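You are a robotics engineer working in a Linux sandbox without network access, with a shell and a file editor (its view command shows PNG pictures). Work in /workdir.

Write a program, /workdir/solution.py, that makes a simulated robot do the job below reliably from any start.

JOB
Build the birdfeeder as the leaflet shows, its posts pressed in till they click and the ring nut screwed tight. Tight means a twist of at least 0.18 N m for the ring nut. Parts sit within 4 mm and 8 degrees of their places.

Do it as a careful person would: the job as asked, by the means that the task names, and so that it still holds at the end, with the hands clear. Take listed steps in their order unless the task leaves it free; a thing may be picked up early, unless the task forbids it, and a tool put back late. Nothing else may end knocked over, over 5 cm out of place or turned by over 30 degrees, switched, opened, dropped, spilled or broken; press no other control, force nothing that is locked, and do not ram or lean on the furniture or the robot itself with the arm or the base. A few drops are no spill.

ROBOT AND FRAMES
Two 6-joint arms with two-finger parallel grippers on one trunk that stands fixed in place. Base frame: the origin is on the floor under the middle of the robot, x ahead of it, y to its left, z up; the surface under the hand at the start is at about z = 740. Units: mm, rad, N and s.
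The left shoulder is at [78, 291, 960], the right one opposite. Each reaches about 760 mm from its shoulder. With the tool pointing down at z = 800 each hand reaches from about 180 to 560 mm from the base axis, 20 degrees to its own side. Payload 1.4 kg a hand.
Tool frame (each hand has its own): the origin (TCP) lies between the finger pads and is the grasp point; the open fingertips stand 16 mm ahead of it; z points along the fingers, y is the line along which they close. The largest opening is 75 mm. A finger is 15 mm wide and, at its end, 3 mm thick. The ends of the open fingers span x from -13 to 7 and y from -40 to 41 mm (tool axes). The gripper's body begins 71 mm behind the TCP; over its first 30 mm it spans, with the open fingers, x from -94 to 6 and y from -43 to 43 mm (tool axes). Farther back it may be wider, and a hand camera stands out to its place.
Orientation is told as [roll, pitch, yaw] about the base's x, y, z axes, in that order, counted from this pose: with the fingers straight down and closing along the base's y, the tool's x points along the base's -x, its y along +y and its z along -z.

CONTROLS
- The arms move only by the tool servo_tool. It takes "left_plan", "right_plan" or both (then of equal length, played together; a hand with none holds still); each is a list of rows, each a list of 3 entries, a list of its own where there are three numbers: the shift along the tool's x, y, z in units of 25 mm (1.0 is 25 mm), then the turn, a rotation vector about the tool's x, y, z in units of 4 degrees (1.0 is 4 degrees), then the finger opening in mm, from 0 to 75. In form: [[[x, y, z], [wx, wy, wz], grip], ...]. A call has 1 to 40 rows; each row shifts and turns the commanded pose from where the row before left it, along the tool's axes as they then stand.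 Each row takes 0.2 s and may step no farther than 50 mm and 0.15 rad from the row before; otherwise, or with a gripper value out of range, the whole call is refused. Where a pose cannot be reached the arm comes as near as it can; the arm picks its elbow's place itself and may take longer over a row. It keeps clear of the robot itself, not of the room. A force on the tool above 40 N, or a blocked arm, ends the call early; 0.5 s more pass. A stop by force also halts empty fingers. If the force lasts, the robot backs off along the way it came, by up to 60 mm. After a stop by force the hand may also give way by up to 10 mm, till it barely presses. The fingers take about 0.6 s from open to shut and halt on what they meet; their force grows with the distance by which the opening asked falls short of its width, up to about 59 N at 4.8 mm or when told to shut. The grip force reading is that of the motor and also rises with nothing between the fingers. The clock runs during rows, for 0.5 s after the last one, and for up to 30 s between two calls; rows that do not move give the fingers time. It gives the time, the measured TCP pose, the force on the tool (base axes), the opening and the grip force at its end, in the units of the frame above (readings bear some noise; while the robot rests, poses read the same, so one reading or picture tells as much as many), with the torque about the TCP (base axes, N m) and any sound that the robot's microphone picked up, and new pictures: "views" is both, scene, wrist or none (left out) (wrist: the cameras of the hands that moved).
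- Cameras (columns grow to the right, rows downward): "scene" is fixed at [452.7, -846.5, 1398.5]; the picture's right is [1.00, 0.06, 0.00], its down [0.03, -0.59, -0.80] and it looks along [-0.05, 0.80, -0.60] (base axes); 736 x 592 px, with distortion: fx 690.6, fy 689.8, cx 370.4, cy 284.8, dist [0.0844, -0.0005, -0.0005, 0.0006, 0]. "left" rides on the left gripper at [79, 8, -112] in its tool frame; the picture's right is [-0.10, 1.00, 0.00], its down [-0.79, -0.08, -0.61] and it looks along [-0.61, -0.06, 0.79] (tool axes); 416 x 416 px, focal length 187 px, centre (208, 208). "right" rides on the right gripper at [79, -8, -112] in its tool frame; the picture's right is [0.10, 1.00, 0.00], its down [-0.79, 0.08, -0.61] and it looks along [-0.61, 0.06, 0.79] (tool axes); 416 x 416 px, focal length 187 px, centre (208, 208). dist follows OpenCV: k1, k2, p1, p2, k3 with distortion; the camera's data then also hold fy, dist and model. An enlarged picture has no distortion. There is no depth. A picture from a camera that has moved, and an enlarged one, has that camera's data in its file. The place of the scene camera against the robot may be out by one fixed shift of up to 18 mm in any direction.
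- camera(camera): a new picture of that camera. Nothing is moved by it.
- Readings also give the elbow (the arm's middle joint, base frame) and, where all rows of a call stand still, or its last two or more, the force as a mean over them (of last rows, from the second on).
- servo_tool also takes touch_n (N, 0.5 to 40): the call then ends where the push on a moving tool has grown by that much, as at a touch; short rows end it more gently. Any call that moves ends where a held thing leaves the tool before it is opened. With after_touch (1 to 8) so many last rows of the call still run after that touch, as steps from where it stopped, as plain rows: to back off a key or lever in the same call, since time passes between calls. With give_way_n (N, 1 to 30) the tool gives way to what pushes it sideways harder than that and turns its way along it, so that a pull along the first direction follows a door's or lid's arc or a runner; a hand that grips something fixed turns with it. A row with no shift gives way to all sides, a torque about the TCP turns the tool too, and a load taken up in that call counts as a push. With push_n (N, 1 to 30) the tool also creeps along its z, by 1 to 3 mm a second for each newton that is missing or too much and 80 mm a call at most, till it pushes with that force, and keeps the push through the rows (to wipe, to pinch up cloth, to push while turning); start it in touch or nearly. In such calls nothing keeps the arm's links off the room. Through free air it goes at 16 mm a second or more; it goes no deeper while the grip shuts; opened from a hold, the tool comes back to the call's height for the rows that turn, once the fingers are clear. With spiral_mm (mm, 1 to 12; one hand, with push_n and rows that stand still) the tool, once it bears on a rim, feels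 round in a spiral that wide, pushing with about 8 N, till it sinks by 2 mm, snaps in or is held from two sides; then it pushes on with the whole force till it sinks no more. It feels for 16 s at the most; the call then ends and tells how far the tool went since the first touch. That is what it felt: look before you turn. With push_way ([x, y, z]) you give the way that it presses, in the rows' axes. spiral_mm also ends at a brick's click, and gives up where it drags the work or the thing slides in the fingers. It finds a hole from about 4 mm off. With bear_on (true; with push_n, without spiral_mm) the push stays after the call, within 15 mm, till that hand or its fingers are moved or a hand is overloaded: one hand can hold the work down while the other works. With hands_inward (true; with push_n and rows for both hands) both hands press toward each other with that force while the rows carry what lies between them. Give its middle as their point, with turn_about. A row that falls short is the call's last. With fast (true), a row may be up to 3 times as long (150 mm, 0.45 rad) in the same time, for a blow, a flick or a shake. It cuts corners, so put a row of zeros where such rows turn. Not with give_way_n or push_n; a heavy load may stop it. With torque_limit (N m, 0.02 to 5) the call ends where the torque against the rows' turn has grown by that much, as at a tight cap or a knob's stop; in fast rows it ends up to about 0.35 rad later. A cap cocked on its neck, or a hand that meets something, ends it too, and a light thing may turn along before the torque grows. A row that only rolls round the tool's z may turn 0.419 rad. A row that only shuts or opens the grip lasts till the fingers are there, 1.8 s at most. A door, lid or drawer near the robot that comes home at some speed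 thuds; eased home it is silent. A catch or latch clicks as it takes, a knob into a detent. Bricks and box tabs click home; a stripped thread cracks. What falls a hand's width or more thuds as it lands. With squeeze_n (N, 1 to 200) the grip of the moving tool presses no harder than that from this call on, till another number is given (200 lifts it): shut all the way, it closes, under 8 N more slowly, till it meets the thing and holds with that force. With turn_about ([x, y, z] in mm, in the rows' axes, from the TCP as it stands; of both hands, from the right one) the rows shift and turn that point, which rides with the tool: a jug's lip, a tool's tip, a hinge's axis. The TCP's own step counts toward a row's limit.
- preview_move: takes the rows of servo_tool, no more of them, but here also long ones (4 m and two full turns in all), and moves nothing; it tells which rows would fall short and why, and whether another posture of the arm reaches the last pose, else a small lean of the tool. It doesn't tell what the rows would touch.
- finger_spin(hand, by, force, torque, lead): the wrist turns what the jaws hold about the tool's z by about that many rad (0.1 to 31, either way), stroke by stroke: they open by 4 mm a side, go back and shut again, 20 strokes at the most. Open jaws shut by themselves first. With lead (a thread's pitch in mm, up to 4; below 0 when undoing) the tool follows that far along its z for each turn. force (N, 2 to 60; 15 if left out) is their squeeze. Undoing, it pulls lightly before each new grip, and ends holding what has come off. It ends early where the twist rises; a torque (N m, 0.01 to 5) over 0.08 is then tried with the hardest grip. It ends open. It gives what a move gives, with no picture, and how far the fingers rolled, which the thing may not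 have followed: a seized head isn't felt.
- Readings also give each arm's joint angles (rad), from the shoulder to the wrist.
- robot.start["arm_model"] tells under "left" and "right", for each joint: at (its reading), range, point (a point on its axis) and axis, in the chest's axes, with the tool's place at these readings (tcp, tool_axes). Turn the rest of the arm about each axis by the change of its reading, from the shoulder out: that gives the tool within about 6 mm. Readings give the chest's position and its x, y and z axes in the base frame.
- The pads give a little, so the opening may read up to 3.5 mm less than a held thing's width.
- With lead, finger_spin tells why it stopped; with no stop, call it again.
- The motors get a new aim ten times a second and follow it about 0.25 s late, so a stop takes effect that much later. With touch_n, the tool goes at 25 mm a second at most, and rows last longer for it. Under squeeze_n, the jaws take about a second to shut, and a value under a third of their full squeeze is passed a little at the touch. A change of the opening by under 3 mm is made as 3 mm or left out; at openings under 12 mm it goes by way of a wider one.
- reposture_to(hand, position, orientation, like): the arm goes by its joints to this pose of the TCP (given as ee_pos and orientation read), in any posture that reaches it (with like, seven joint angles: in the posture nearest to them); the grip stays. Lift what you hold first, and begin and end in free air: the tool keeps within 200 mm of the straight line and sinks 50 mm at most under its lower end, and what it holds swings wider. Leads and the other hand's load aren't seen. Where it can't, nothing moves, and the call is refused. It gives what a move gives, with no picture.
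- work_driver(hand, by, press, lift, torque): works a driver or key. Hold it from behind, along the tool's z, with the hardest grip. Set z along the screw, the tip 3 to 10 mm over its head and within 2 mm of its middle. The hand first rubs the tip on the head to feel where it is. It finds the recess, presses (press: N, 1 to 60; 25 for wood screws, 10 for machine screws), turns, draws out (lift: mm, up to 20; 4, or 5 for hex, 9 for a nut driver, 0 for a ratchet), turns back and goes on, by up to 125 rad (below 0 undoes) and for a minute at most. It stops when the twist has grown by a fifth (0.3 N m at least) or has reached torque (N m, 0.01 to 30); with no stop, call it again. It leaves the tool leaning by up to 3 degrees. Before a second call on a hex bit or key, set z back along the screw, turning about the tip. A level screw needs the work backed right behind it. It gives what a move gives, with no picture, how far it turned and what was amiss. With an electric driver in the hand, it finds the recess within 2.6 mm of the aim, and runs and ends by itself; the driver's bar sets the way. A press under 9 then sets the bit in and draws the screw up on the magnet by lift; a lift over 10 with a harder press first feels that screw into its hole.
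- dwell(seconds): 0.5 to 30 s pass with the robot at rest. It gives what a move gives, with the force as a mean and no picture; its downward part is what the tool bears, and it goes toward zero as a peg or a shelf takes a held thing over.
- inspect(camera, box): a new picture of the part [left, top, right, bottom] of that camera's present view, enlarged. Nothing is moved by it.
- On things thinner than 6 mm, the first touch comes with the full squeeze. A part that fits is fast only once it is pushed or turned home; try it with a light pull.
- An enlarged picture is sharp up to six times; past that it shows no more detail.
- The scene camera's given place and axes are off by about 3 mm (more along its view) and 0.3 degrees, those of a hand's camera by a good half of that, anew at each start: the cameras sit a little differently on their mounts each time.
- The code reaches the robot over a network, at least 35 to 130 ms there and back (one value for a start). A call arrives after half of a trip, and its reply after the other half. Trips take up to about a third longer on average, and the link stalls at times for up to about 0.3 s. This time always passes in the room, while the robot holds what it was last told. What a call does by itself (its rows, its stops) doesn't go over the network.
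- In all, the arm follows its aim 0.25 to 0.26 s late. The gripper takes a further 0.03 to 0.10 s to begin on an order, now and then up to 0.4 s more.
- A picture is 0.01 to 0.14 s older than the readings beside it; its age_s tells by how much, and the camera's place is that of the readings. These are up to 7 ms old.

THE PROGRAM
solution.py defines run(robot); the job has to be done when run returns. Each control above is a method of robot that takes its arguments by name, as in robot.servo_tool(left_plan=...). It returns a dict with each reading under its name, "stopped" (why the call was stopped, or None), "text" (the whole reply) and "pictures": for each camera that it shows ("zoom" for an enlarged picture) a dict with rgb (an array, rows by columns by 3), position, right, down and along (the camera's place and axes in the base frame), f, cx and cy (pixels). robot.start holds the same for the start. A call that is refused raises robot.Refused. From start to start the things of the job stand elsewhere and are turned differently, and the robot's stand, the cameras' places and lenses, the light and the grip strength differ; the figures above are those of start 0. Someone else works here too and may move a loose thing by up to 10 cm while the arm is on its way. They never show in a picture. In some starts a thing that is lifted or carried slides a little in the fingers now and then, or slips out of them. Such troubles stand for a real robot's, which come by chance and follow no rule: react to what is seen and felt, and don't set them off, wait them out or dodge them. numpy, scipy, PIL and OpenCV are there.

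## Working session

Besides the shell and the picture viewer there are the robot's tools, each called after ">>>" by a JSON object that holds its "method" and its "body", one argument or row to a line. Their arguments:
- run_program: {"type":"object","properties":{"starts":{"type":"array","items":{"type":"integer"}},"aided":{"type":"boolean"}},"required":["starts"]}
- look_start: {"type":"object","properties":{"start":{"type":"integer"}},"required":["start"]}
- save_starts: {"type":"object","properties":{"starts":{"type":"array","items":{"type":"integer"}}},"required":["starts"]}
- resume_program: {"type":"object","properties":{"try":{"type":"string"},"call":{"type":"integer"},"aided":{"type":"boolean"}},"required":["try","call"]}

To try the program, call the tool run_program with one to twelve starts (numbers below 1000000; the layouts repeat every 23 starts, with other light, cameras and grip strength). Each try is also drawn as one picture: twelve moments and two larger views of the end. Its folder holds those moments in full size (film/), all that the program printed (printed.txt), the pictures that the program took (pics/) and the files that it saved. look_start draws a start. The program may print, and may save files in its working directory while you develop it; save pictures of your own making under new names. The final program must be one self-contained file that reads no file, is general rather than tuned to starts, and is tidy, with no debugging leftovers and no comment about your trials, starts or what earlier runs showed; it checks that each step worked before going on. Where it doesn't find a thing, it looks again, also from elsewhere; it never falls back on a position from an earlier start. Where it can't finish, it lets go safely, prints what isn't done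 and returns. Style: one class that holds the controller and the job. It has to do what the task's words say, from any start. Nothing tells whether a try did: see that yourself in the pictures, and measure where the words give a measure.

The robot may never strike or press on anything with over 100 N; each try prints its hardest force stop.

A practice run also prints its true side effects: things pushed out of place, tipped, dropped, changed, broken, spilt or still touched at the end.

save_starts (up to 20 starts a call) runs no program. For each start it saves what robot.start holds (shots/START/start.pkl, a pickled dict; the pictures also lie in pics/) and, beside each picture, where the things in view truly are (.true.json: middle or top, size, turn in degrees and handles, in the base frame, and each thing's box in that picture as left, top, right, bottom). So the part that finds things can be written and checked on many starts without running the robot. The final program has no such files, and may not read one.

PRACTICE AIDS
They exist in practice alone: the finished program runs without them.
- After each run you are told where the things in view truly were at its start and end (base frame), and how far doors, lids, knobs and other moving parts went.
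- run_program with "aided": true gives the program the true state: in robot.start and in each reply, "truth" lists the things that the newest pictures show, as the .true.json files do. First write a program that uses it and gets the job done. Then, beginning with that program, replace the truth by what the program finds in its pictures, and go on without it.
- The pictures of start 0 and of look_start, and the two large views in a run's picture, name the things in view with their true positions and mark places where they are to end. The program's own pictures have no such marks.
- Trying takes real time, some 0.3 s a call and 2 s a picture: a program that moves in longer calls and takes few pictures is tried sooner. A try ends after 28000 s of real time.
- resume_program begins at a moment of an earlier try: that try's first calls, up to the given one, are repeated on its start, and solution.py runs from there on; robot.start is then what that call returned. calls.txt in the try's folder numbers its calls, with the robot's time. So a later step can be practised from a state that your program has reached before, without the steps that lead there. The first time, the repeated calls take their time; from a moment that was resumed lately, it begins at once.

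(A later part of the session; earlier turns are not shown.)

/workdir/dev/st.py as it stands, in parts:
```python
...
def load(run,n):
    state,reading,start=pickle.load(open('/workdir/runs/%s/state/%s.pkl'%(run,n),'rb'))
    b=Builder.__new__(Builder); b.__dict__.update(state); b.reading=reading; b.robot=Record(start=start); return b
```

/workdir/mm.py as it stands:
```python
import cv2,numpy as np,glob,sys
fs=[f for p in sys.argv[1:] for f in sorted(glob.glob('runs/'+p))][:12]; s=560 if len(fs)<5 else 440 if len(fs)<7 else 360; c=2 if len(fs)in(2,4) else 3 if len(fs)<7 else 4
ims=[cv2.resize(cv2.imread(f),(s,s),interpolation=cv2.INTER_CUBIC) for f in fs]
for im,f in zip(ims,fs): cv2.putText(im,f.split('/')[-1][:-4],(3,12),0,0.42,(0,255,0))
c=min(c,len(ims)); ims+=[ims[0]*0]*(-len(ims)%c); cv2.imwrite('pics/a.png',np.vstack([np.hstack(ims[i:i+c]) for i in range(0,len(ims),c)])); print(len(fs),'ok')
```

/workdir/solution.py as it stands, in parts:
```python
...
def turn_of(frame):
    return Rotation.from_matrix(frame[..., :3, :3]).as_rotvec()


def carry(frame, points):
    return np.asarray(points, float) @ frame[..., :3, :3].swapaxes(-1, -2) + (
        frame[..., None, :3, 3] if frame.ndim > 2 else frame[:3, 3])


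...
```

```bash
cd /workdir && python3 mm.py '048_start2/v/0485_fit_grip_pane_?.jpg' '048_start2/v/0496_fit_grip_pane_?.jpg' '048_start8/v/0917_fit_grip_perch_?.jpg' '048_start8/v/0933_fit_grip_perch_?.jpg' && echo ok; grep -E "fit_grip pane" runs/048_start2/log.txt | grep -E "^\[(47|48|49)" | cut -c1-120 | head -8;  grep -E "fit_grip perch|fit_feeder" runs/048_start8/log.txt | grep -E "^\[(85[6-9]|86[0-6]|91[6-7])" | cut -c1-120 | head -18
```

```text
4 ok
ok
[476 609s 860w]   fit fit_grip pane q0.96 162 [ 0.24  0.89 -0.45 -0.37 -0.25  0.75]
[479 611s 864w]   fit fit_grip pane q0.95 160 [ 0.15  0.03 -0.02  0.02  0.06  0.05]
[482 613s 868w]   fit fit_grip pane q0.94 161 [-0.56 -1.5  -0.09  1.71 -0.11  0.43]
[485 615s 872w]   fit fit_grip pane q0.93 164 [ 0.92 -0.04  0.53  0.09  0.11  0.04]
[490 619s 882w]   fit fit_grip pane q0.90 156 [-0.18 -0.   -0.43  0.    0.02 -0.02]
[493 621s 888w]   fit fit_grip pane q0.92 165 [ 0.63  0.05  0.62 -0.06 -0.03  0.02]
[496 624s 892w]   fit fit_grip pane q0.91 160 [-1.   -0.16 -0.23  0.08 -0.08 -0.09]
[856 1213s 1636w]   fit fit_feeder base q0.66 218 [-0.36  0.76  0.91  0.15 -0.22  0.  ]
[857 1213s 1638w]   fit fit_feeder base q0.79 225 [-0.2  -0.8   0.4   0.04 -0.09 -0.08]
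[858 1213s 1639w]   fit fit_feeder base q0.70 211 [-0.17 -0.14  0.22  0.03  0.05  0.05]
[858 1213s 1640w]   fit fit_grip perch q0.62 102 [ 1.08 -0.97 -3.99  0.83 -1.37 -0.36]
[858 1213s 1640w]   fit fit_grip perch q0.46 80 [ 2.41 -0.52  1.65  0.03 -1.66  0.54]
[858 1213s 1640w]   fit fit_grip perch q0.35 56 [ 10.71  -0.68 -10.14   0.44   3.33  -0.24]
[858 1213s 1640w]   fit fit_grip perch q0.31 50 [-1.6  -1.03  2.91  1.89 -4.34  0.99]
[858 1213s 1640w]   fit fit_grip perch q0.29 45 [-1.88 -0.96  8.15  0.31 -1.17 -0.47]
[858 1213s 1640w]   fit fit_grip perch q0.19 23 [ 6.98  2.26 -6.56  0.47  1.7   0.82]
[858 1213s 1640w]   fit fit_grip perch q0.27 35 [-0.23 -0.6   0.19  0.27 -1.88 -0.84]
[858 1213s 1640w]   fit fit_grip perch q0.26 33 [ 0.26  2.12 -3.17  0.99 -2.94  0.17]
[858 1213s 1640w]   fit fit_grip perch q0.27 30 [ 7.16 -0.57 -2.66  0.21 -1.43 -0.77]
[858 1213s 1640w]   fit fit_grip perch q0.84 124 [ 6.24  2.41 -5.91 -3.18 -1.07 -2.84]
[861 1219s 1646w]   fit fit_feeder base q0.88 117 [-0.99 -0.84 -0.48  0.01  0.02 -0.05]
[863 1220s 1648w]   fit fit_feeder base q0.93 116 [ 0.11 -0.26  0.45  0.01 -0.   -0.02]
[865 1222s 1651w]   fit fit_feeder base q0.88 108 [-0.4   0.12 -0.62  0.02  0.04  0.03]
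[917 1263s 1722w]   fit fit_feeder base q0.89 119 [ 0.81  0.88 -0.35  0.    0.    0.18]
```

View /workdir/pics/a.png

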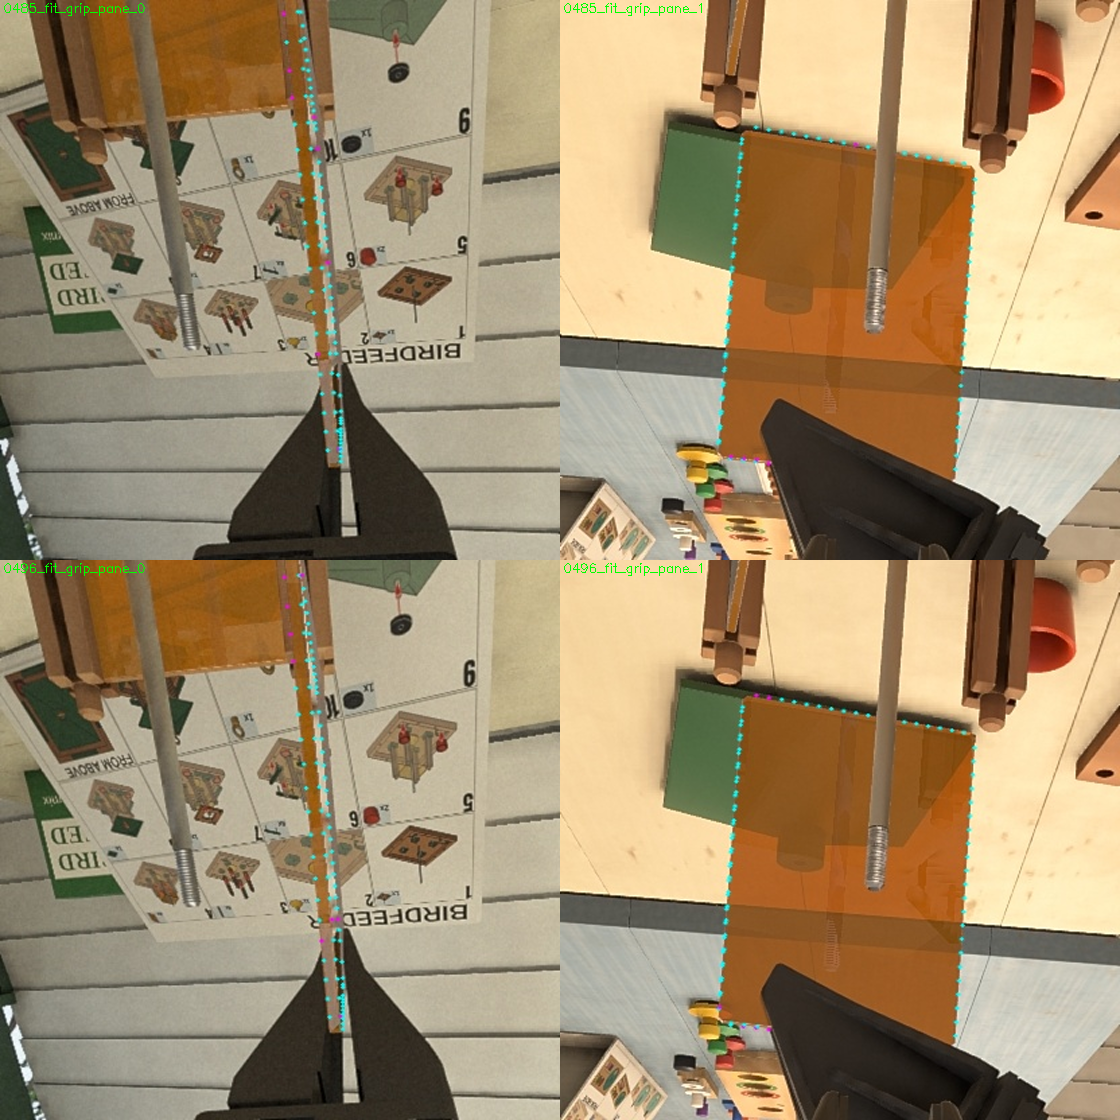

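```bash
cd /workdir && grep -n -B4 "travel\|stopped on its way" runs/048_start4/log.txt | head -8 | cut -c1-330; sed -n 976,981p runs/048_start8/log.txt | cut -c1-150; sed -n 1298,1306p runs/048_start8/log.txt | cut -c1-200; grep -c "seen" runs/048_start*/log.txt; cat src/a_geom.py | sed -n 1,186p
```

```text
588-[457 627s 864w]   held 2.0 [ 0.66  0.    2.24  0.   -0.    0.  ]
589-[457 627s 864w] line_up 
590-[457 627s 864w] line_up 
591-[458 627s 871w]    reply {'left hand out of reach, approached as far as the arm can': 'row 18 (row 18: joint 4 at its end (1 is at the shoulder); short by 25.0 mm and 0.087 rad)'} []
592:[458 632s 871w] line_up RAISED the left arm was stopped on its way
593:[458 632s 871w] line_up RAISED the left arm was stopped on its way
594:[458 632s 871w] install RAISED the left arm was stopped on its way
[753 1095s 1466w]   fit measure perch q1.00 70 [ 0.18 -0.28 -1.57 -0.22 -0.1  -0.01]
[759 1101s 1472w]   held 11.0 [ 0.52  0.   -0.5   0.   -0.    0.  ]
[759 1101s 1472w] line_up 
[759 1101s 1472w] line_up 
[762 1109s 1485w]   fit fit_feeder base q0.52 330 [12.87 -0.82  1.52  0.21 -2.81  0.  ]
[762 1109s 1485w] line_up RAISED the base was not where it had been
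[948 1288s 1766w] enter RAISED the perch does not go in
[948 1288s 1766w] install RAISED the perch does not go in
[948 1288s 1766w] CHECKPOINT trouble
[950 1288s 1767w] TROUBLE [('bird perch', [556.0, 16.0, 769.0], 0), ('bird perch', [464.0, 140.0, 788.0], 7), ('bird perch', [343.0, 48.0, 770.0], 5)]
[951 1290s 1769w]     glide<reach [-0.01 -0.92 34.08] rot [-0.13  0.02  0.08] F [0.9, -0.9, -1.8] lag [-0.02 -0.45  2.01] w 11.0
[951 1290s 1769w] install perch
[951 1290s 1769w] line_up 
[951 1290s 1769w] line_up 
[951 1290s 1779w] line_up RAISED there is no free way for the left hand
runs/048_start0/log.txt:90
runs/048_start1/log.txt:74
runs/048_start10/log.txt:31
runs/048_start11/log.txt:81
runs/048_start2/log.txt:165
runs/048_start3/log.txt:41
runs/048_start4/log.txt:119
runs/048_start5/log.txt:3
runs/048_start6/log.txt:100
runs/048_start7/log.txt:82
runs/048_start8/log.txt:94
runs/048_start9/log.txt:13
"""Builds the birdfeeder with two soft arms, guided by the cameras on the hands.

Poses are 4 x 4 matrices (or stacks of them) in mm. A part's own frame has its origin in the
middle of its foot and its z pointing up, as the part stands in the finished feeder.
"""
from itertools import product
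from types import SimpleNamespace as Record

import cv2
import numpy as np
from numpy import cos, pi, radians, sin
from numpy.linalg import inv, norm
from scipy.ndimage import binary_fill_holes
from scipy.optimize import least_squares
from scipy.sparse.csgraph import dijkstra
from scipy.spatial.distance import cdist
from scipy.spatial.transform import Rotation

TABLE = 740.0


# ---------------------------------------------------------------- poses

def shift(x=0.0, y=0.0, z=0.0):
    x, y, z = np.broadcast_arrays(x, y, z)
    out = np.tile(np.eye(4), x.shape + (1, 1))
    out[..., :3, 3] = np.stack([x, y, z], -1)
    return out


def about(axis, angle):
    out = np.tile(np.eye(4), np.shape(angle) + (1, 1))
    i, j = (axis + 1) % 3, (axis + 2) % 3
    out[..., i, i] = out[..., j, j] = cos(angle)
    out[..., j, i], out[..., i, j] = sin(angle), -sin(angle)
    return out


def pose(position=(0, 0, 0), rotvec=(0, 0, 0)):
    out = np.eye(4)
    out[:3, :3], out[:3, 3] = cv2.Rodrigues(np.array(rotvec, float))[0], position
    return out


def turn_of(frame):
    return Rotation.from_matrix(frame[..., :3, :3]).as_rotvec()


def carry(frame, points):
    return np.asarray(points, float) @ frame[..., :3, :3].swapaxes(-1, -2) + (
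        frame[..., None, :3, 3] if frame.ndim > 2 else frame[:3, 3])


def nudged(frame, step, pivot):
    """The frame shifted by step[:3] and turned about the pivot by step[3:], in the outer axes."""
    return pose(pivot + step[:3], step[3:]) @ shift(*-pivot) @ frame


def gap(start, end):
    """The step that nudges one frame, about its origin, onto the other."""
    return np.r_[end[:3, 3] - start[:3, 3], turn_of(end @ inv(start))]


def yaw_of(frame):
    return np.arctan2(frame[1, 0], frame[0, 0])


def unit(vectors):
    return vectors / np.maximum(norm(vectors, axis=-1, keepdims=True), 1e-9)


def pointing(yaw, tilt):
    """The tool with its fingers swung up from straight down by tilt, toward the heading yaw."""
    return about(2, yaw) @ about(1, pi - tilt)


def read_pose(reply, hand):
    turn = Rotation.from_euler('xyz', reply[hand + '_orientation'])
    return pose(reply[hand + '_ee_pos'], turn.as_rotvec()) @ about(1, pi)


def camera_pose(picture):
    axes = Rotation.from_matrix(np.array([picture[key] for key in ('right', 'down', 'along')]).T)
    return pose(picture['position'], axes.as_rotvec())


# ---------------------------------------------------------------- arms

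LOW = np.array([-2.583, -1.536, 0.4, -1.536, 0.035, -2.059])
HIGH = np.array([3.019, 2.059, 3.054, 1.536, 3.107, 2.059])
WRIST = np.array([-44, 0, -166.3])
UPPER_ARM, FOREARM, FOREARM_ANGLE = 264, np.hypot(245, 60), np.arctan2(60, 245)
LEVERS = np.array([650, 650, 480, 280, 210, 150])
SOFTNESS = np.array([3.5, 2.7, 2.7, 50, 45, 45]) * 1e-6


def arm_model(side, values=np.zeros(14)):
    """An arm's errors: how far its root is shifted and leans, its joints' offsets, and their sag."""
    root = shift(60, 300 * side, 960) @ pose(values[:3], (*radians(values[3:5]), 0))
    return Record(side=side, root=root, offsets=radians(values[5:11]), sag=radians(values[11:14]))


def bending(model, joints):
    """How far the joints truly stand from their readings."""
    upper, fore, hand = np.moveaxis(np.cumsum(joints[..., 1:4], -1), -1, 0)
    at_wrist = 1.7 * sin(hand) - 0.4 * cos(hand)
    at_elbow = at_wrist + 4.4 * sin(fore) - 1.1 * cos(fore)
    out = np.zeros_like(joints) + model.offsets
    out[..., 1:4] += model.sag * np.stack([at_elbow + 7.9 * sin(upper), at_elbow, at_wrist], -1)
    return out


def links(model, joints):
    """Frames of the upper arm, forearm, wrist and tool for these joint readings."""
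    side, q = model.side, np.moveaxis(joints + bending(model, joints), -1, 0)
    upper = model.root @ about(2, -side * q[0]) @ shift(20) @ about(1, q[1])
    fore = upper @ shift(z=UPPER_ARM) @ about(1, q[2] - pi / 2)
    wrist = fore @ shift(245, 0, 60) @ about(1, q[3] - pi / 2)
    tool = (wrist @ shift(z=-74) @ about(0, side * (q[4] - pi / 2)) @ about(2, side * q[5])
            @ about(1, pi) @ shift(*-WRIST))
    return upper, fore, wrist, tool


def joints_for(model, tool):
    """Joint readings for tool poses; the elbow comes out straight where they are too far off."""
    side, tool = model.side, inv(model.root) @ tool
    x, y, z = np.moveaxis((tool @ shift(*WRIST))[..., :3, 3], -1, 0)
    heading = np.arctan2(y, x)
    m = about(2, -heading) @ tool @ about(1, pi)
    pitch = np.arctan2(m[..., 0, 2], m[..., 2, 2])
    out, up = np.hypot(x, y) - 20 + 74 * sin(pitch), z + 74 * cos(pitch)
    bend = np.arccos(np.clip((out ** 2 + up ** 2 - UPPER_ARM ** 2 - FOREARM ** 2)
                             / (2 * UPPER_ARM * FOREARM), -1, 1))
    shoulder = np.arctan2(out, up) - np.arctan2(FOREARM * sin(bend), UPPER_ARM + FOREARM * cos(bend))
    elbow = bend + FOREARM_ANGLE
    true = np.stack([-side * heading, shoulder, elbow, pitch + pi - shoulder - elbow,
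                     pi / 2 - side * np.arcsin(np.clip(m[..., 1, 2], -1, 1)),
                     side * np.arctan2(m[..., 1, 0], m[..., 1, 1])], -1)
    return true - bending(model, true - bending(model, true))


def winding(model, joints, point, force):
    """How far past these readings the soft joints must be aimed to exert the force at a point."""
    local = carry(inv(links(model, joints)[3]), [point])
    levers = (carry(links(model, joints + 1e-4 * np.eye(6))[3], local)[:, 0] - point) / 1e-4
    return SOFTNESS * (levers @ force)


def leeway(joints):
    return np.minimum(joints - LOW, HIGH - joints).min(-1)


def balls_along(start, end, radius, pitch):
    """Rows of x, y, z and radius."""
    count = int(np.ceil(norm(np.subtract(end, start)) / pitch)) + 1
    return np.c_[np.linspace(start, end, count), np.full(count, radius)]


FINGER = np.vstack([
    balls_along((back + r, r, z), (7 - r, r, z), r, max(5, 1.5 * r))
    for z, back, r in ((14.5, -7, 1.5), (10, -11, 2), (4, -16, 2.7), (-3, -22, 3.4), (-11, -29, 4.3),
                       (-20, -37, 6), (-31, -48, 8.5), (-44, -66, 11), (-55, -94, 12))])
PALM = np.vstack([balls_along((-85, y, -74), (-5, y, -74), 14, 16) for y in (-34, -17, 0, 17, 34)]
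                 + [balls_along((-44, 0, -105), (-44, 0, -165), 33, 20),
                    balls_along((-80, 0, -100), (-80, 0, -100), 20, 20),
                    balls_along((-10, 0, -122), (70, 0, -122), 11, 10)])
ARM = (balls_along((0, 0, 170), (0, 0, 264), 55, 50),
       np.vstack([balls_along((0, 0, 0), (60, 0, 60), 58, 45), balls_along((100, 0, 60), (245, 0, 60), 46, 36)]),
       np.vstack([balls_along((45, 0, -74), (75, 0, -74), 48, 30), balls_along((0, 0, 0), (30, 0, -35), 44, 30)]))


def hand_balls(side, opening):
    finger = FINGER + (0, opening / 2, 0, 0)
    return np.vstack([finger, finger * (1, -1, 1, 1), PALM, [(86, 8 * side, -121, 21)]])


def placed_balls(frames, balls):
    radii = np.broadcast_to(balls[:, 3:], frames.shape[:-2] + (len(balls), 1))
    return np.concatenate([carry(frames, balls[:, :3]), radii], -1)


def arm_balls(model, joints, tool_balls):
    return np.concatenate([placed_balls(frames, balls) for frames, balls
                           in zip(links(model, joints), ARM + (tool_balls,))], -2)
```

```bash
cd /workdir && cat dev/st.py dev/off.py && cat > dev/gs.py <<'EOF'
import sys,glob,pickle,re
sys.path.insert(0,'/workdir')
from solution import *
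rows={}
for run in sorted(glob.glob('/workdir/runs/048_start*')):
    log=open(run+'/log.txt').read()
    for n,kind in re.findall(r'\[(\d+) \S+ \S+\] CHECKPOINT lined (\w+)',log):
        st=pickle.load(open(run+'/state/%s.pkl'%n,'rb'))[0]; p=st['task']
        L0,L=inv(p.grip),inv(p.thing.grip); a=p.grip[:3,3]
        d=np.r_[carry(L,a)-carry(L0,a),np.degrees(turn_of(L@inv(L0)))]
        rows.setdefault(kind,[]).append((run[-7:],p.arm.name,d))
for k,v in rows.items():
    D=np.array([r[2] for r in v]); print(k,len(v),'med',np.median(D,0).round(2),'mad',(1.48*np.median(abs(D-np.median(D,0)),0)).round(2),'max',abs(D).max(0).round(1))
for k in ('post','pane'):
    for run in ('_start0','_start6','_start7'):
        print(k,run,[(r[1][0],*r[2][[1,3,5]].round(1).tolist()) for r in rows[k] if r[0]==run])
EOF
python3 dev/gs.py
```

```text
exec(open('/workdir/dev/off.py').read())
exec(compile(''.join(open(f).read() for f in sorted(glob.glob('/workdir/src/[e-z]_*.py'))),'class','exec'))
def load(run,n):
    state,reading,start=pickle.load(open('/workdir/runs/%s/state/%s.pkl'%(run,n),'rb'))
    b=Builder.__new__(Builder); b.__dict__.update(state); b.reading=reading; b.robot=Record(start=start); return b
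import sys,json,glob,time,pickle
for f in sorted(glob.glob('/workdir/src/[a-d]_*.py')): exec(compile(open(f).read(),f,'exec'))
SIDE={'left':1,'right':-1}
np.set_printoptions(precision=2,suppress=True,linewidth=170)
def truth(k):
    T={}
    for f in sorted(glob.glob(f'/workdir/shots/{k}/pics/*.true.json')):
        for t in json.load(open(f))['things']: T[(t['name'],tuple(t['centre']))]=t
    return from_truth(T.values())
def from_truth(L):
    W=[]
    for t in L:
        kind=t['name'].split()[-1]; x,y,_=t['centre']; a=radians(t['yaw'])
        if kind=='post':
            rack=shift(x,y,TABLE)@about(2,a+pi/2)@shift(0,-105); W.append(('rack',rack))
            for kk in RACK_PLACES: W+=[(kk,rack@p) for p in RACK_PLACES[kk]]
        elif kind!='pane' and kind in SHAPES: W.append((kind,shift(x,y,TABLE)@about(2,a)))
    return W
def ty(T):
    z=T[:3,2]; y=T[:3,1]; yaw=np.arctan2(-y[0],y[1]); return '%d/%d'%(np.degrees(yaw),np.degrees(np.arctan2(z[0]*cos(yaw)+z[1]*sin(yaw),-z[2])))
def draw(v,items,scale=2,obstacles=()):
    im=cv2.resize(v.rgb[...,::-1],None,fx=scale,fy=scale,interpolation=cv2.INTER_CUBIC)
    for sh,T in items:
        P,uv,n=samples(v,sh,T,obstacles)
        if not len(P): continue
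        d,w=nearest_edges(v,uv,n,2)
        for p,dd,ww in zip((uv+0.5)*scale-0.5,d,w):
            cv2.circle(im,tuple(np.round(p*16).astype(int).tolist()),18,(255,255,0) if abs(dd)<1.2 and ww>0.2 else (255,0,255),-1,cv2.LINE_AA,4)
    return im
def campose(p):
    T=np.eye(4); T[:3,:3]=Rotation.from_matrix(np.array([p['right'],p['down'],p['along']],float).T).as_matrix(); T[:3,3]=p['position']; return T
def toolpose(r,h):
    T=np.eye(4); T[:3,:3]=Rotation.from_euler('xyz',r[h+'_orientation']).as_matrix(); T[:3,3]=r[h+'_ee_pos']; return T@about(1,pi)
sys.path.insert(0,'/workdir'); from mont import mont
NOB=np.zeros((0,4))
def start_views(k):
    s=pickle.load(open(f'/workdir/shots/{k}/start.pkl','rb')); out=[]
    for h in SIDE:
        p=s['pictures'][h]; v=view_of(p,campose(p),placed_balls(toolpose(s,h),hand_balls(SIDE[h],75))); v.hand=h; v.mount=inv(toolpose(s,h))@v.camera; v.k=k
        v.truth=json.load(open(f'/workdir/shots/{k}/pics/000_{h}.true.json'))['things']; out.append(v)
    return out
SHOTS=sorted(int(f.split('/')[-1]) for f in glob.glob('/workdir/shots/*'))
def bundle(fn,par,obs,free=None,iters=3,reach=2.5,spread=(50,50,50,30,30,30),sd=5):
    """obs: list of [views,T]; refines dims and poses"""
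    par=dict(par); keys=free or list(par); p0=np.array([par[k] for k in keys],float); T0=[o[1] for o in obs]; Wp=1/np.r_[spread[:3],radians(spread[3:])]
    for it in range(iters):
        sh=fn(**par); data=[]
        for k,(vs,T) in enumerate(obs):
            for v in vs:
                P,uv,n=samples(v,sh,T)
                if len(P)<3: continue
                allp=outline(sh,carry(inv(T),v.camera[:3,3]))[0]; idx=norm(P[:,None]-allp,axis=2).argmin(1)
                d,w=nearest_edges(v,uv,n,reach); data.append((k,v,idx,uv+d[:,None]*n,n,w))
        def res(p,xs):
            s=fn(**{**par,**dict(zip(keys,p))}); out=[]
            for k,v,idx,tg,n,w in data:
                T=nudged(obs[k][1],xs[k],obs[k][1][:3,3]); P=outline(s,carry(inv(T),v.camera[:3,3]))[0][idx]
                out.append(((tg-pixels(v,carry(T,P)))*n).sum(1))
            return np.concatenate(out)
        p=np.array([par[k] for k in keys],float); xs=np.zeros((len(obs),6)); W=np.concatenate([d[5] for d in data]); own=np.concatenate([[d[0]]*len(d[2]) for d in data])
        for inner in range(3):
            r=res(p,xs); J=np.zeros((len(r),len(p)+6*len(obs)))
            for i in range(len(p)):
                q=p.copy(); q[i]+=1e-3; J[:,i]=(res(q,xs)-r)/1e-3
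            for i in range(6):
                x=xs.copy(); x[:,i]+=1e-4; J[np.arange(len(r)),len(p)+6*own+i]=(res(p,x)-r)/1e-4
            w=W/(1+(r/(reach*0.3))**2)**2; pr=np.r_[np.full(len(p),1/sd**2),np.tile(Wp**2,len(obs))]; dev=np.r_[p-p0,np.ravel([gap(a,o[1])+x for a,o,x in zip(T0,obs,xs)])]
            H=J.T@(J*w[:,None])+np.diag(pr); dx=-np.linalg.solve(H,J.T@(w*r)+pr*dev); p+=dx[:len(p)]; xs+=dx[len(p):].reshape(-1,6)
        par.update(zip(keys,p))
        for k in range(len(obs)): obs[k][1]=nudged(obs[k][1],xs[k],obs[k][1][:3,3])
    e=np.sqrt(np.diag(inv(H)))[:len(p)]*0.4
    print('rms %.2f in %.2f'%(np.sqrt((w*r*r).sum()/w.sum()),(np.abs(r)<1).mean()),' '.join('%s=%.2f(%.2f)'%(k,par[k],x) for k,x in zip(keys,e)))
    return par
def loadv(d,camera=None,balls=NOB):
    v=view_of(dict(rgb=cv2.imdecode(d['png'],1),f=d['f'],cx=d['centre'][0]+.5,cy=d['centre'][1]+.5),d['camera'] if camera is None else camera,balls); v.__dict__.update({k:x for k,x in d.items() if k not in('png','camera','f','centre','balls')}); return v
def saved(pattern,minq=0,minn=0):
    out=[]
    for f in sorted(glob.glob('/workdir/runs/'+pattern+'.pkl')):
        d=pickle.load(open(f,'rb'))
        if d['quality']>=minq and d['count']>=minn: v=loadv(d,balls=d['balls']); v.file=f; out.append(v)
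    return out
def crop(v,sh,T,size=380,obstacles=()):
    uv=pixels(v,carry(T,np.vstack(hulls(sh)))).clip(0,len(v.rgb)); c=(uv.min(0)+uv.max(0))/2; half=np.ptp(uv,axis=0).max()/2+8; s=size/2/half
    M=np.array([[s,0,size/2-s*c[0]],[0,s,size/2-s*c[1]]]); im=cv2.warpAffine(v.rgb[...,::-1],M,(size,size),flags=cv2.INTER_CUBIC)
    P,uv,n=samples(v,sh,T,obstacles)
    if not len(P): return im
    d,w=nearest_edges(v,uv,n,2)
    for p,dd,ww in zip(uv*s+M[:,2],d,w): cv2.circle(im,tuple(np.round(p*16).astype(int).tolist()),16,(255,255,0) if abs(dd)<1.2 and ww>0.2 else (255,0,255),-1,cv2.LINE_AA,4)
    return im
def refit(kind,fn,par,V,free=None,spread=(8,8,3,1,1,8),n=4,**k):
    o=[]
    for v in V:
        r=fit([v],fn(**par),v.pose,spread,search=6,reaches=FAR); o.append([[v],r.pose])
    par=bundle(fn,par,o,free,spread=spread,**k); print([round(fit(x[0],fn(**par),x[1],spread).quality,2) for x in o])
    return [crop(x[0][0],fn(**par),x[1]) for x in o[:n]]
def scatter(sets,xl,yl,size=250):
    im=np.full((size,size,3),255,np.uint8); f=lambda x,y:(int((x/xl+1)*size/2),int((1-y/yl)*size/2))
    for g in np.arange(-100,101,10): cv2.line(im,f(g,-yl),f(g,yl),(0,0,0) if g==0 else (220,)*3); cv2.line(im,f(-xl,g),f(xl,g),(0,0,0) if g==0 else (220,)*3)
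    for (X,Y),c in zip(sets,((255,0,0),(0,0,255),(0,150,0))):
        for x,y in zip(X,Y): cv2.circle(im,f(x,y),2,c,-1)
    return cv2.copyMakeBorder(im,2,2,2,2,0)
def pairs(kind,runs='*',minq=0.6,every=1):
    o=[]
    for f in sorted(glob.glob('/workdir/runs/%s/v/*measure_load_%s_0.pkl'%(runs,kind)))[::every]:
        a,b=(pickle.load(open(x,'rb')) for x in (f,f.replace('_0.pkl','_1.pkl')))
        if a['quality']>=minq: o.append([[loadv(x,balls=x['balls']) for x in (a,b)],a['pose']])
    return o
def pic(f):
    d=json.load(open(f[:-4]+'.json')); d['rgb']=cv2.imread(f)[...,::-1].copy(); return view_of(d,campose(d),NOB)
cone 12 med [ 0.4  -0.09  0.31 -0.14  0.04  0.07] mad [0.75 0.67 2.01 0.52 0.38 0.59] max [ 3.4  1.5  5.2 14.   0.9  8.7]
post 38 med [-0.33  0.04 -0.8  -0.1  -0.05  0.04] mad [0.88 0.2  0.93 0.57 0.23 0.46] max [ 9.6  0.7  4.2  1.5 20.1  0.9]
pane 38 med [ 0.77  0.08  0.61 -0.01 -0.    0.03] mad [1.81 0.32 1.33 0.43 0.41 0.53] max [3.7 1.9 5.  1.4 1.5 1.3]
cup 17 med [-0.95 -0.15  0.23 -0.14 -0.27  0.06] mad [2.37 0.44 1.23 0.89 0.48 0.13] max [5.5 1.9 7.6 8.4 1.7 3. ]
perch 29 med [ 0.77  0.01 -2.13 -0.29  0.59  0.08] mad [1.4  0.2  0.97 0.59 0.56 0.3 ] max [10.   0.7  5.   6.8  1.8  2.7]
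frame 6 med [ 0.31  0.09 -0.64 -0.04  0.02 -0.06] mad [0.72 0.67 0.66 0.3  0.12 0.08] max [2.2 0.9 1.5 0.4 0.4 0.2]
roof 6 med [-1.11 -0.24 -0.62  0.06  0.21  0.11] mad [1.45 0.47 0.94 0.2  0.13 0.19] max [2.8 0.6 1.7 0.4 0.3 0.4]
washer 6 med [-0.48  0.   -3.94  0.1   0.87 -0.1 ] mad [1.37 0.44 1.7  0.11 0.15 0.12] max [1.5 0.7 5.4 0.9 1.4 0.4]
nut 4 med [-0.89 -0.38 -0.14  0.37  0.99 -0.08] mad [0.66 0.48 1.23 1.6  1.79 1.06] max [3.7 0.9 1.8 3.1 2.6 2.9]
post _start0 [('l', -0.1, -0.8, -0.0), ('l', -0.0, 0.2, 0.1), ('r', -0.1, 1.5, 0.3), ('r', -0.3, -0.6, -0.1)]
post _start6 [('r', 0.3, -0.1, 0.1), ('r', 0.3, -1.1, -0.2), ('r', 0.2, 0.2, 0.5), ('r', 0.2, 0.4, 0.5)]
post _start7 [('l', 0.4, -0.5, -0.2), ('r', 0.3, -0.1, -0.5), ('r', 0.1, 0.0, 0.7), ('r', 0.1, 0.7, 0.3)]
pane _start0 [('l', -0.1, -0.1, 0.2), ('l', -0.1, -0.3, 0.6), ('r', -0.1, 0.6, -0.6), ('r', -0.0, 0.6, -0.5)]
pane _start6 [('l', -0.1, 0.1, 0.2), ('r', 0.5, 0.1, -0.2), ('r', 0.4, -0.3, 0.1), ('r', 0.5, 0.3, -0.4)]
pane _start7 [('r', 0.3, 0.3, -0.3), ('r', 0.2, -0.2, 0.1), ('r', 0.3, -0.3, -0.0), ('r', 0.6, 0.4, -0.8)]
```

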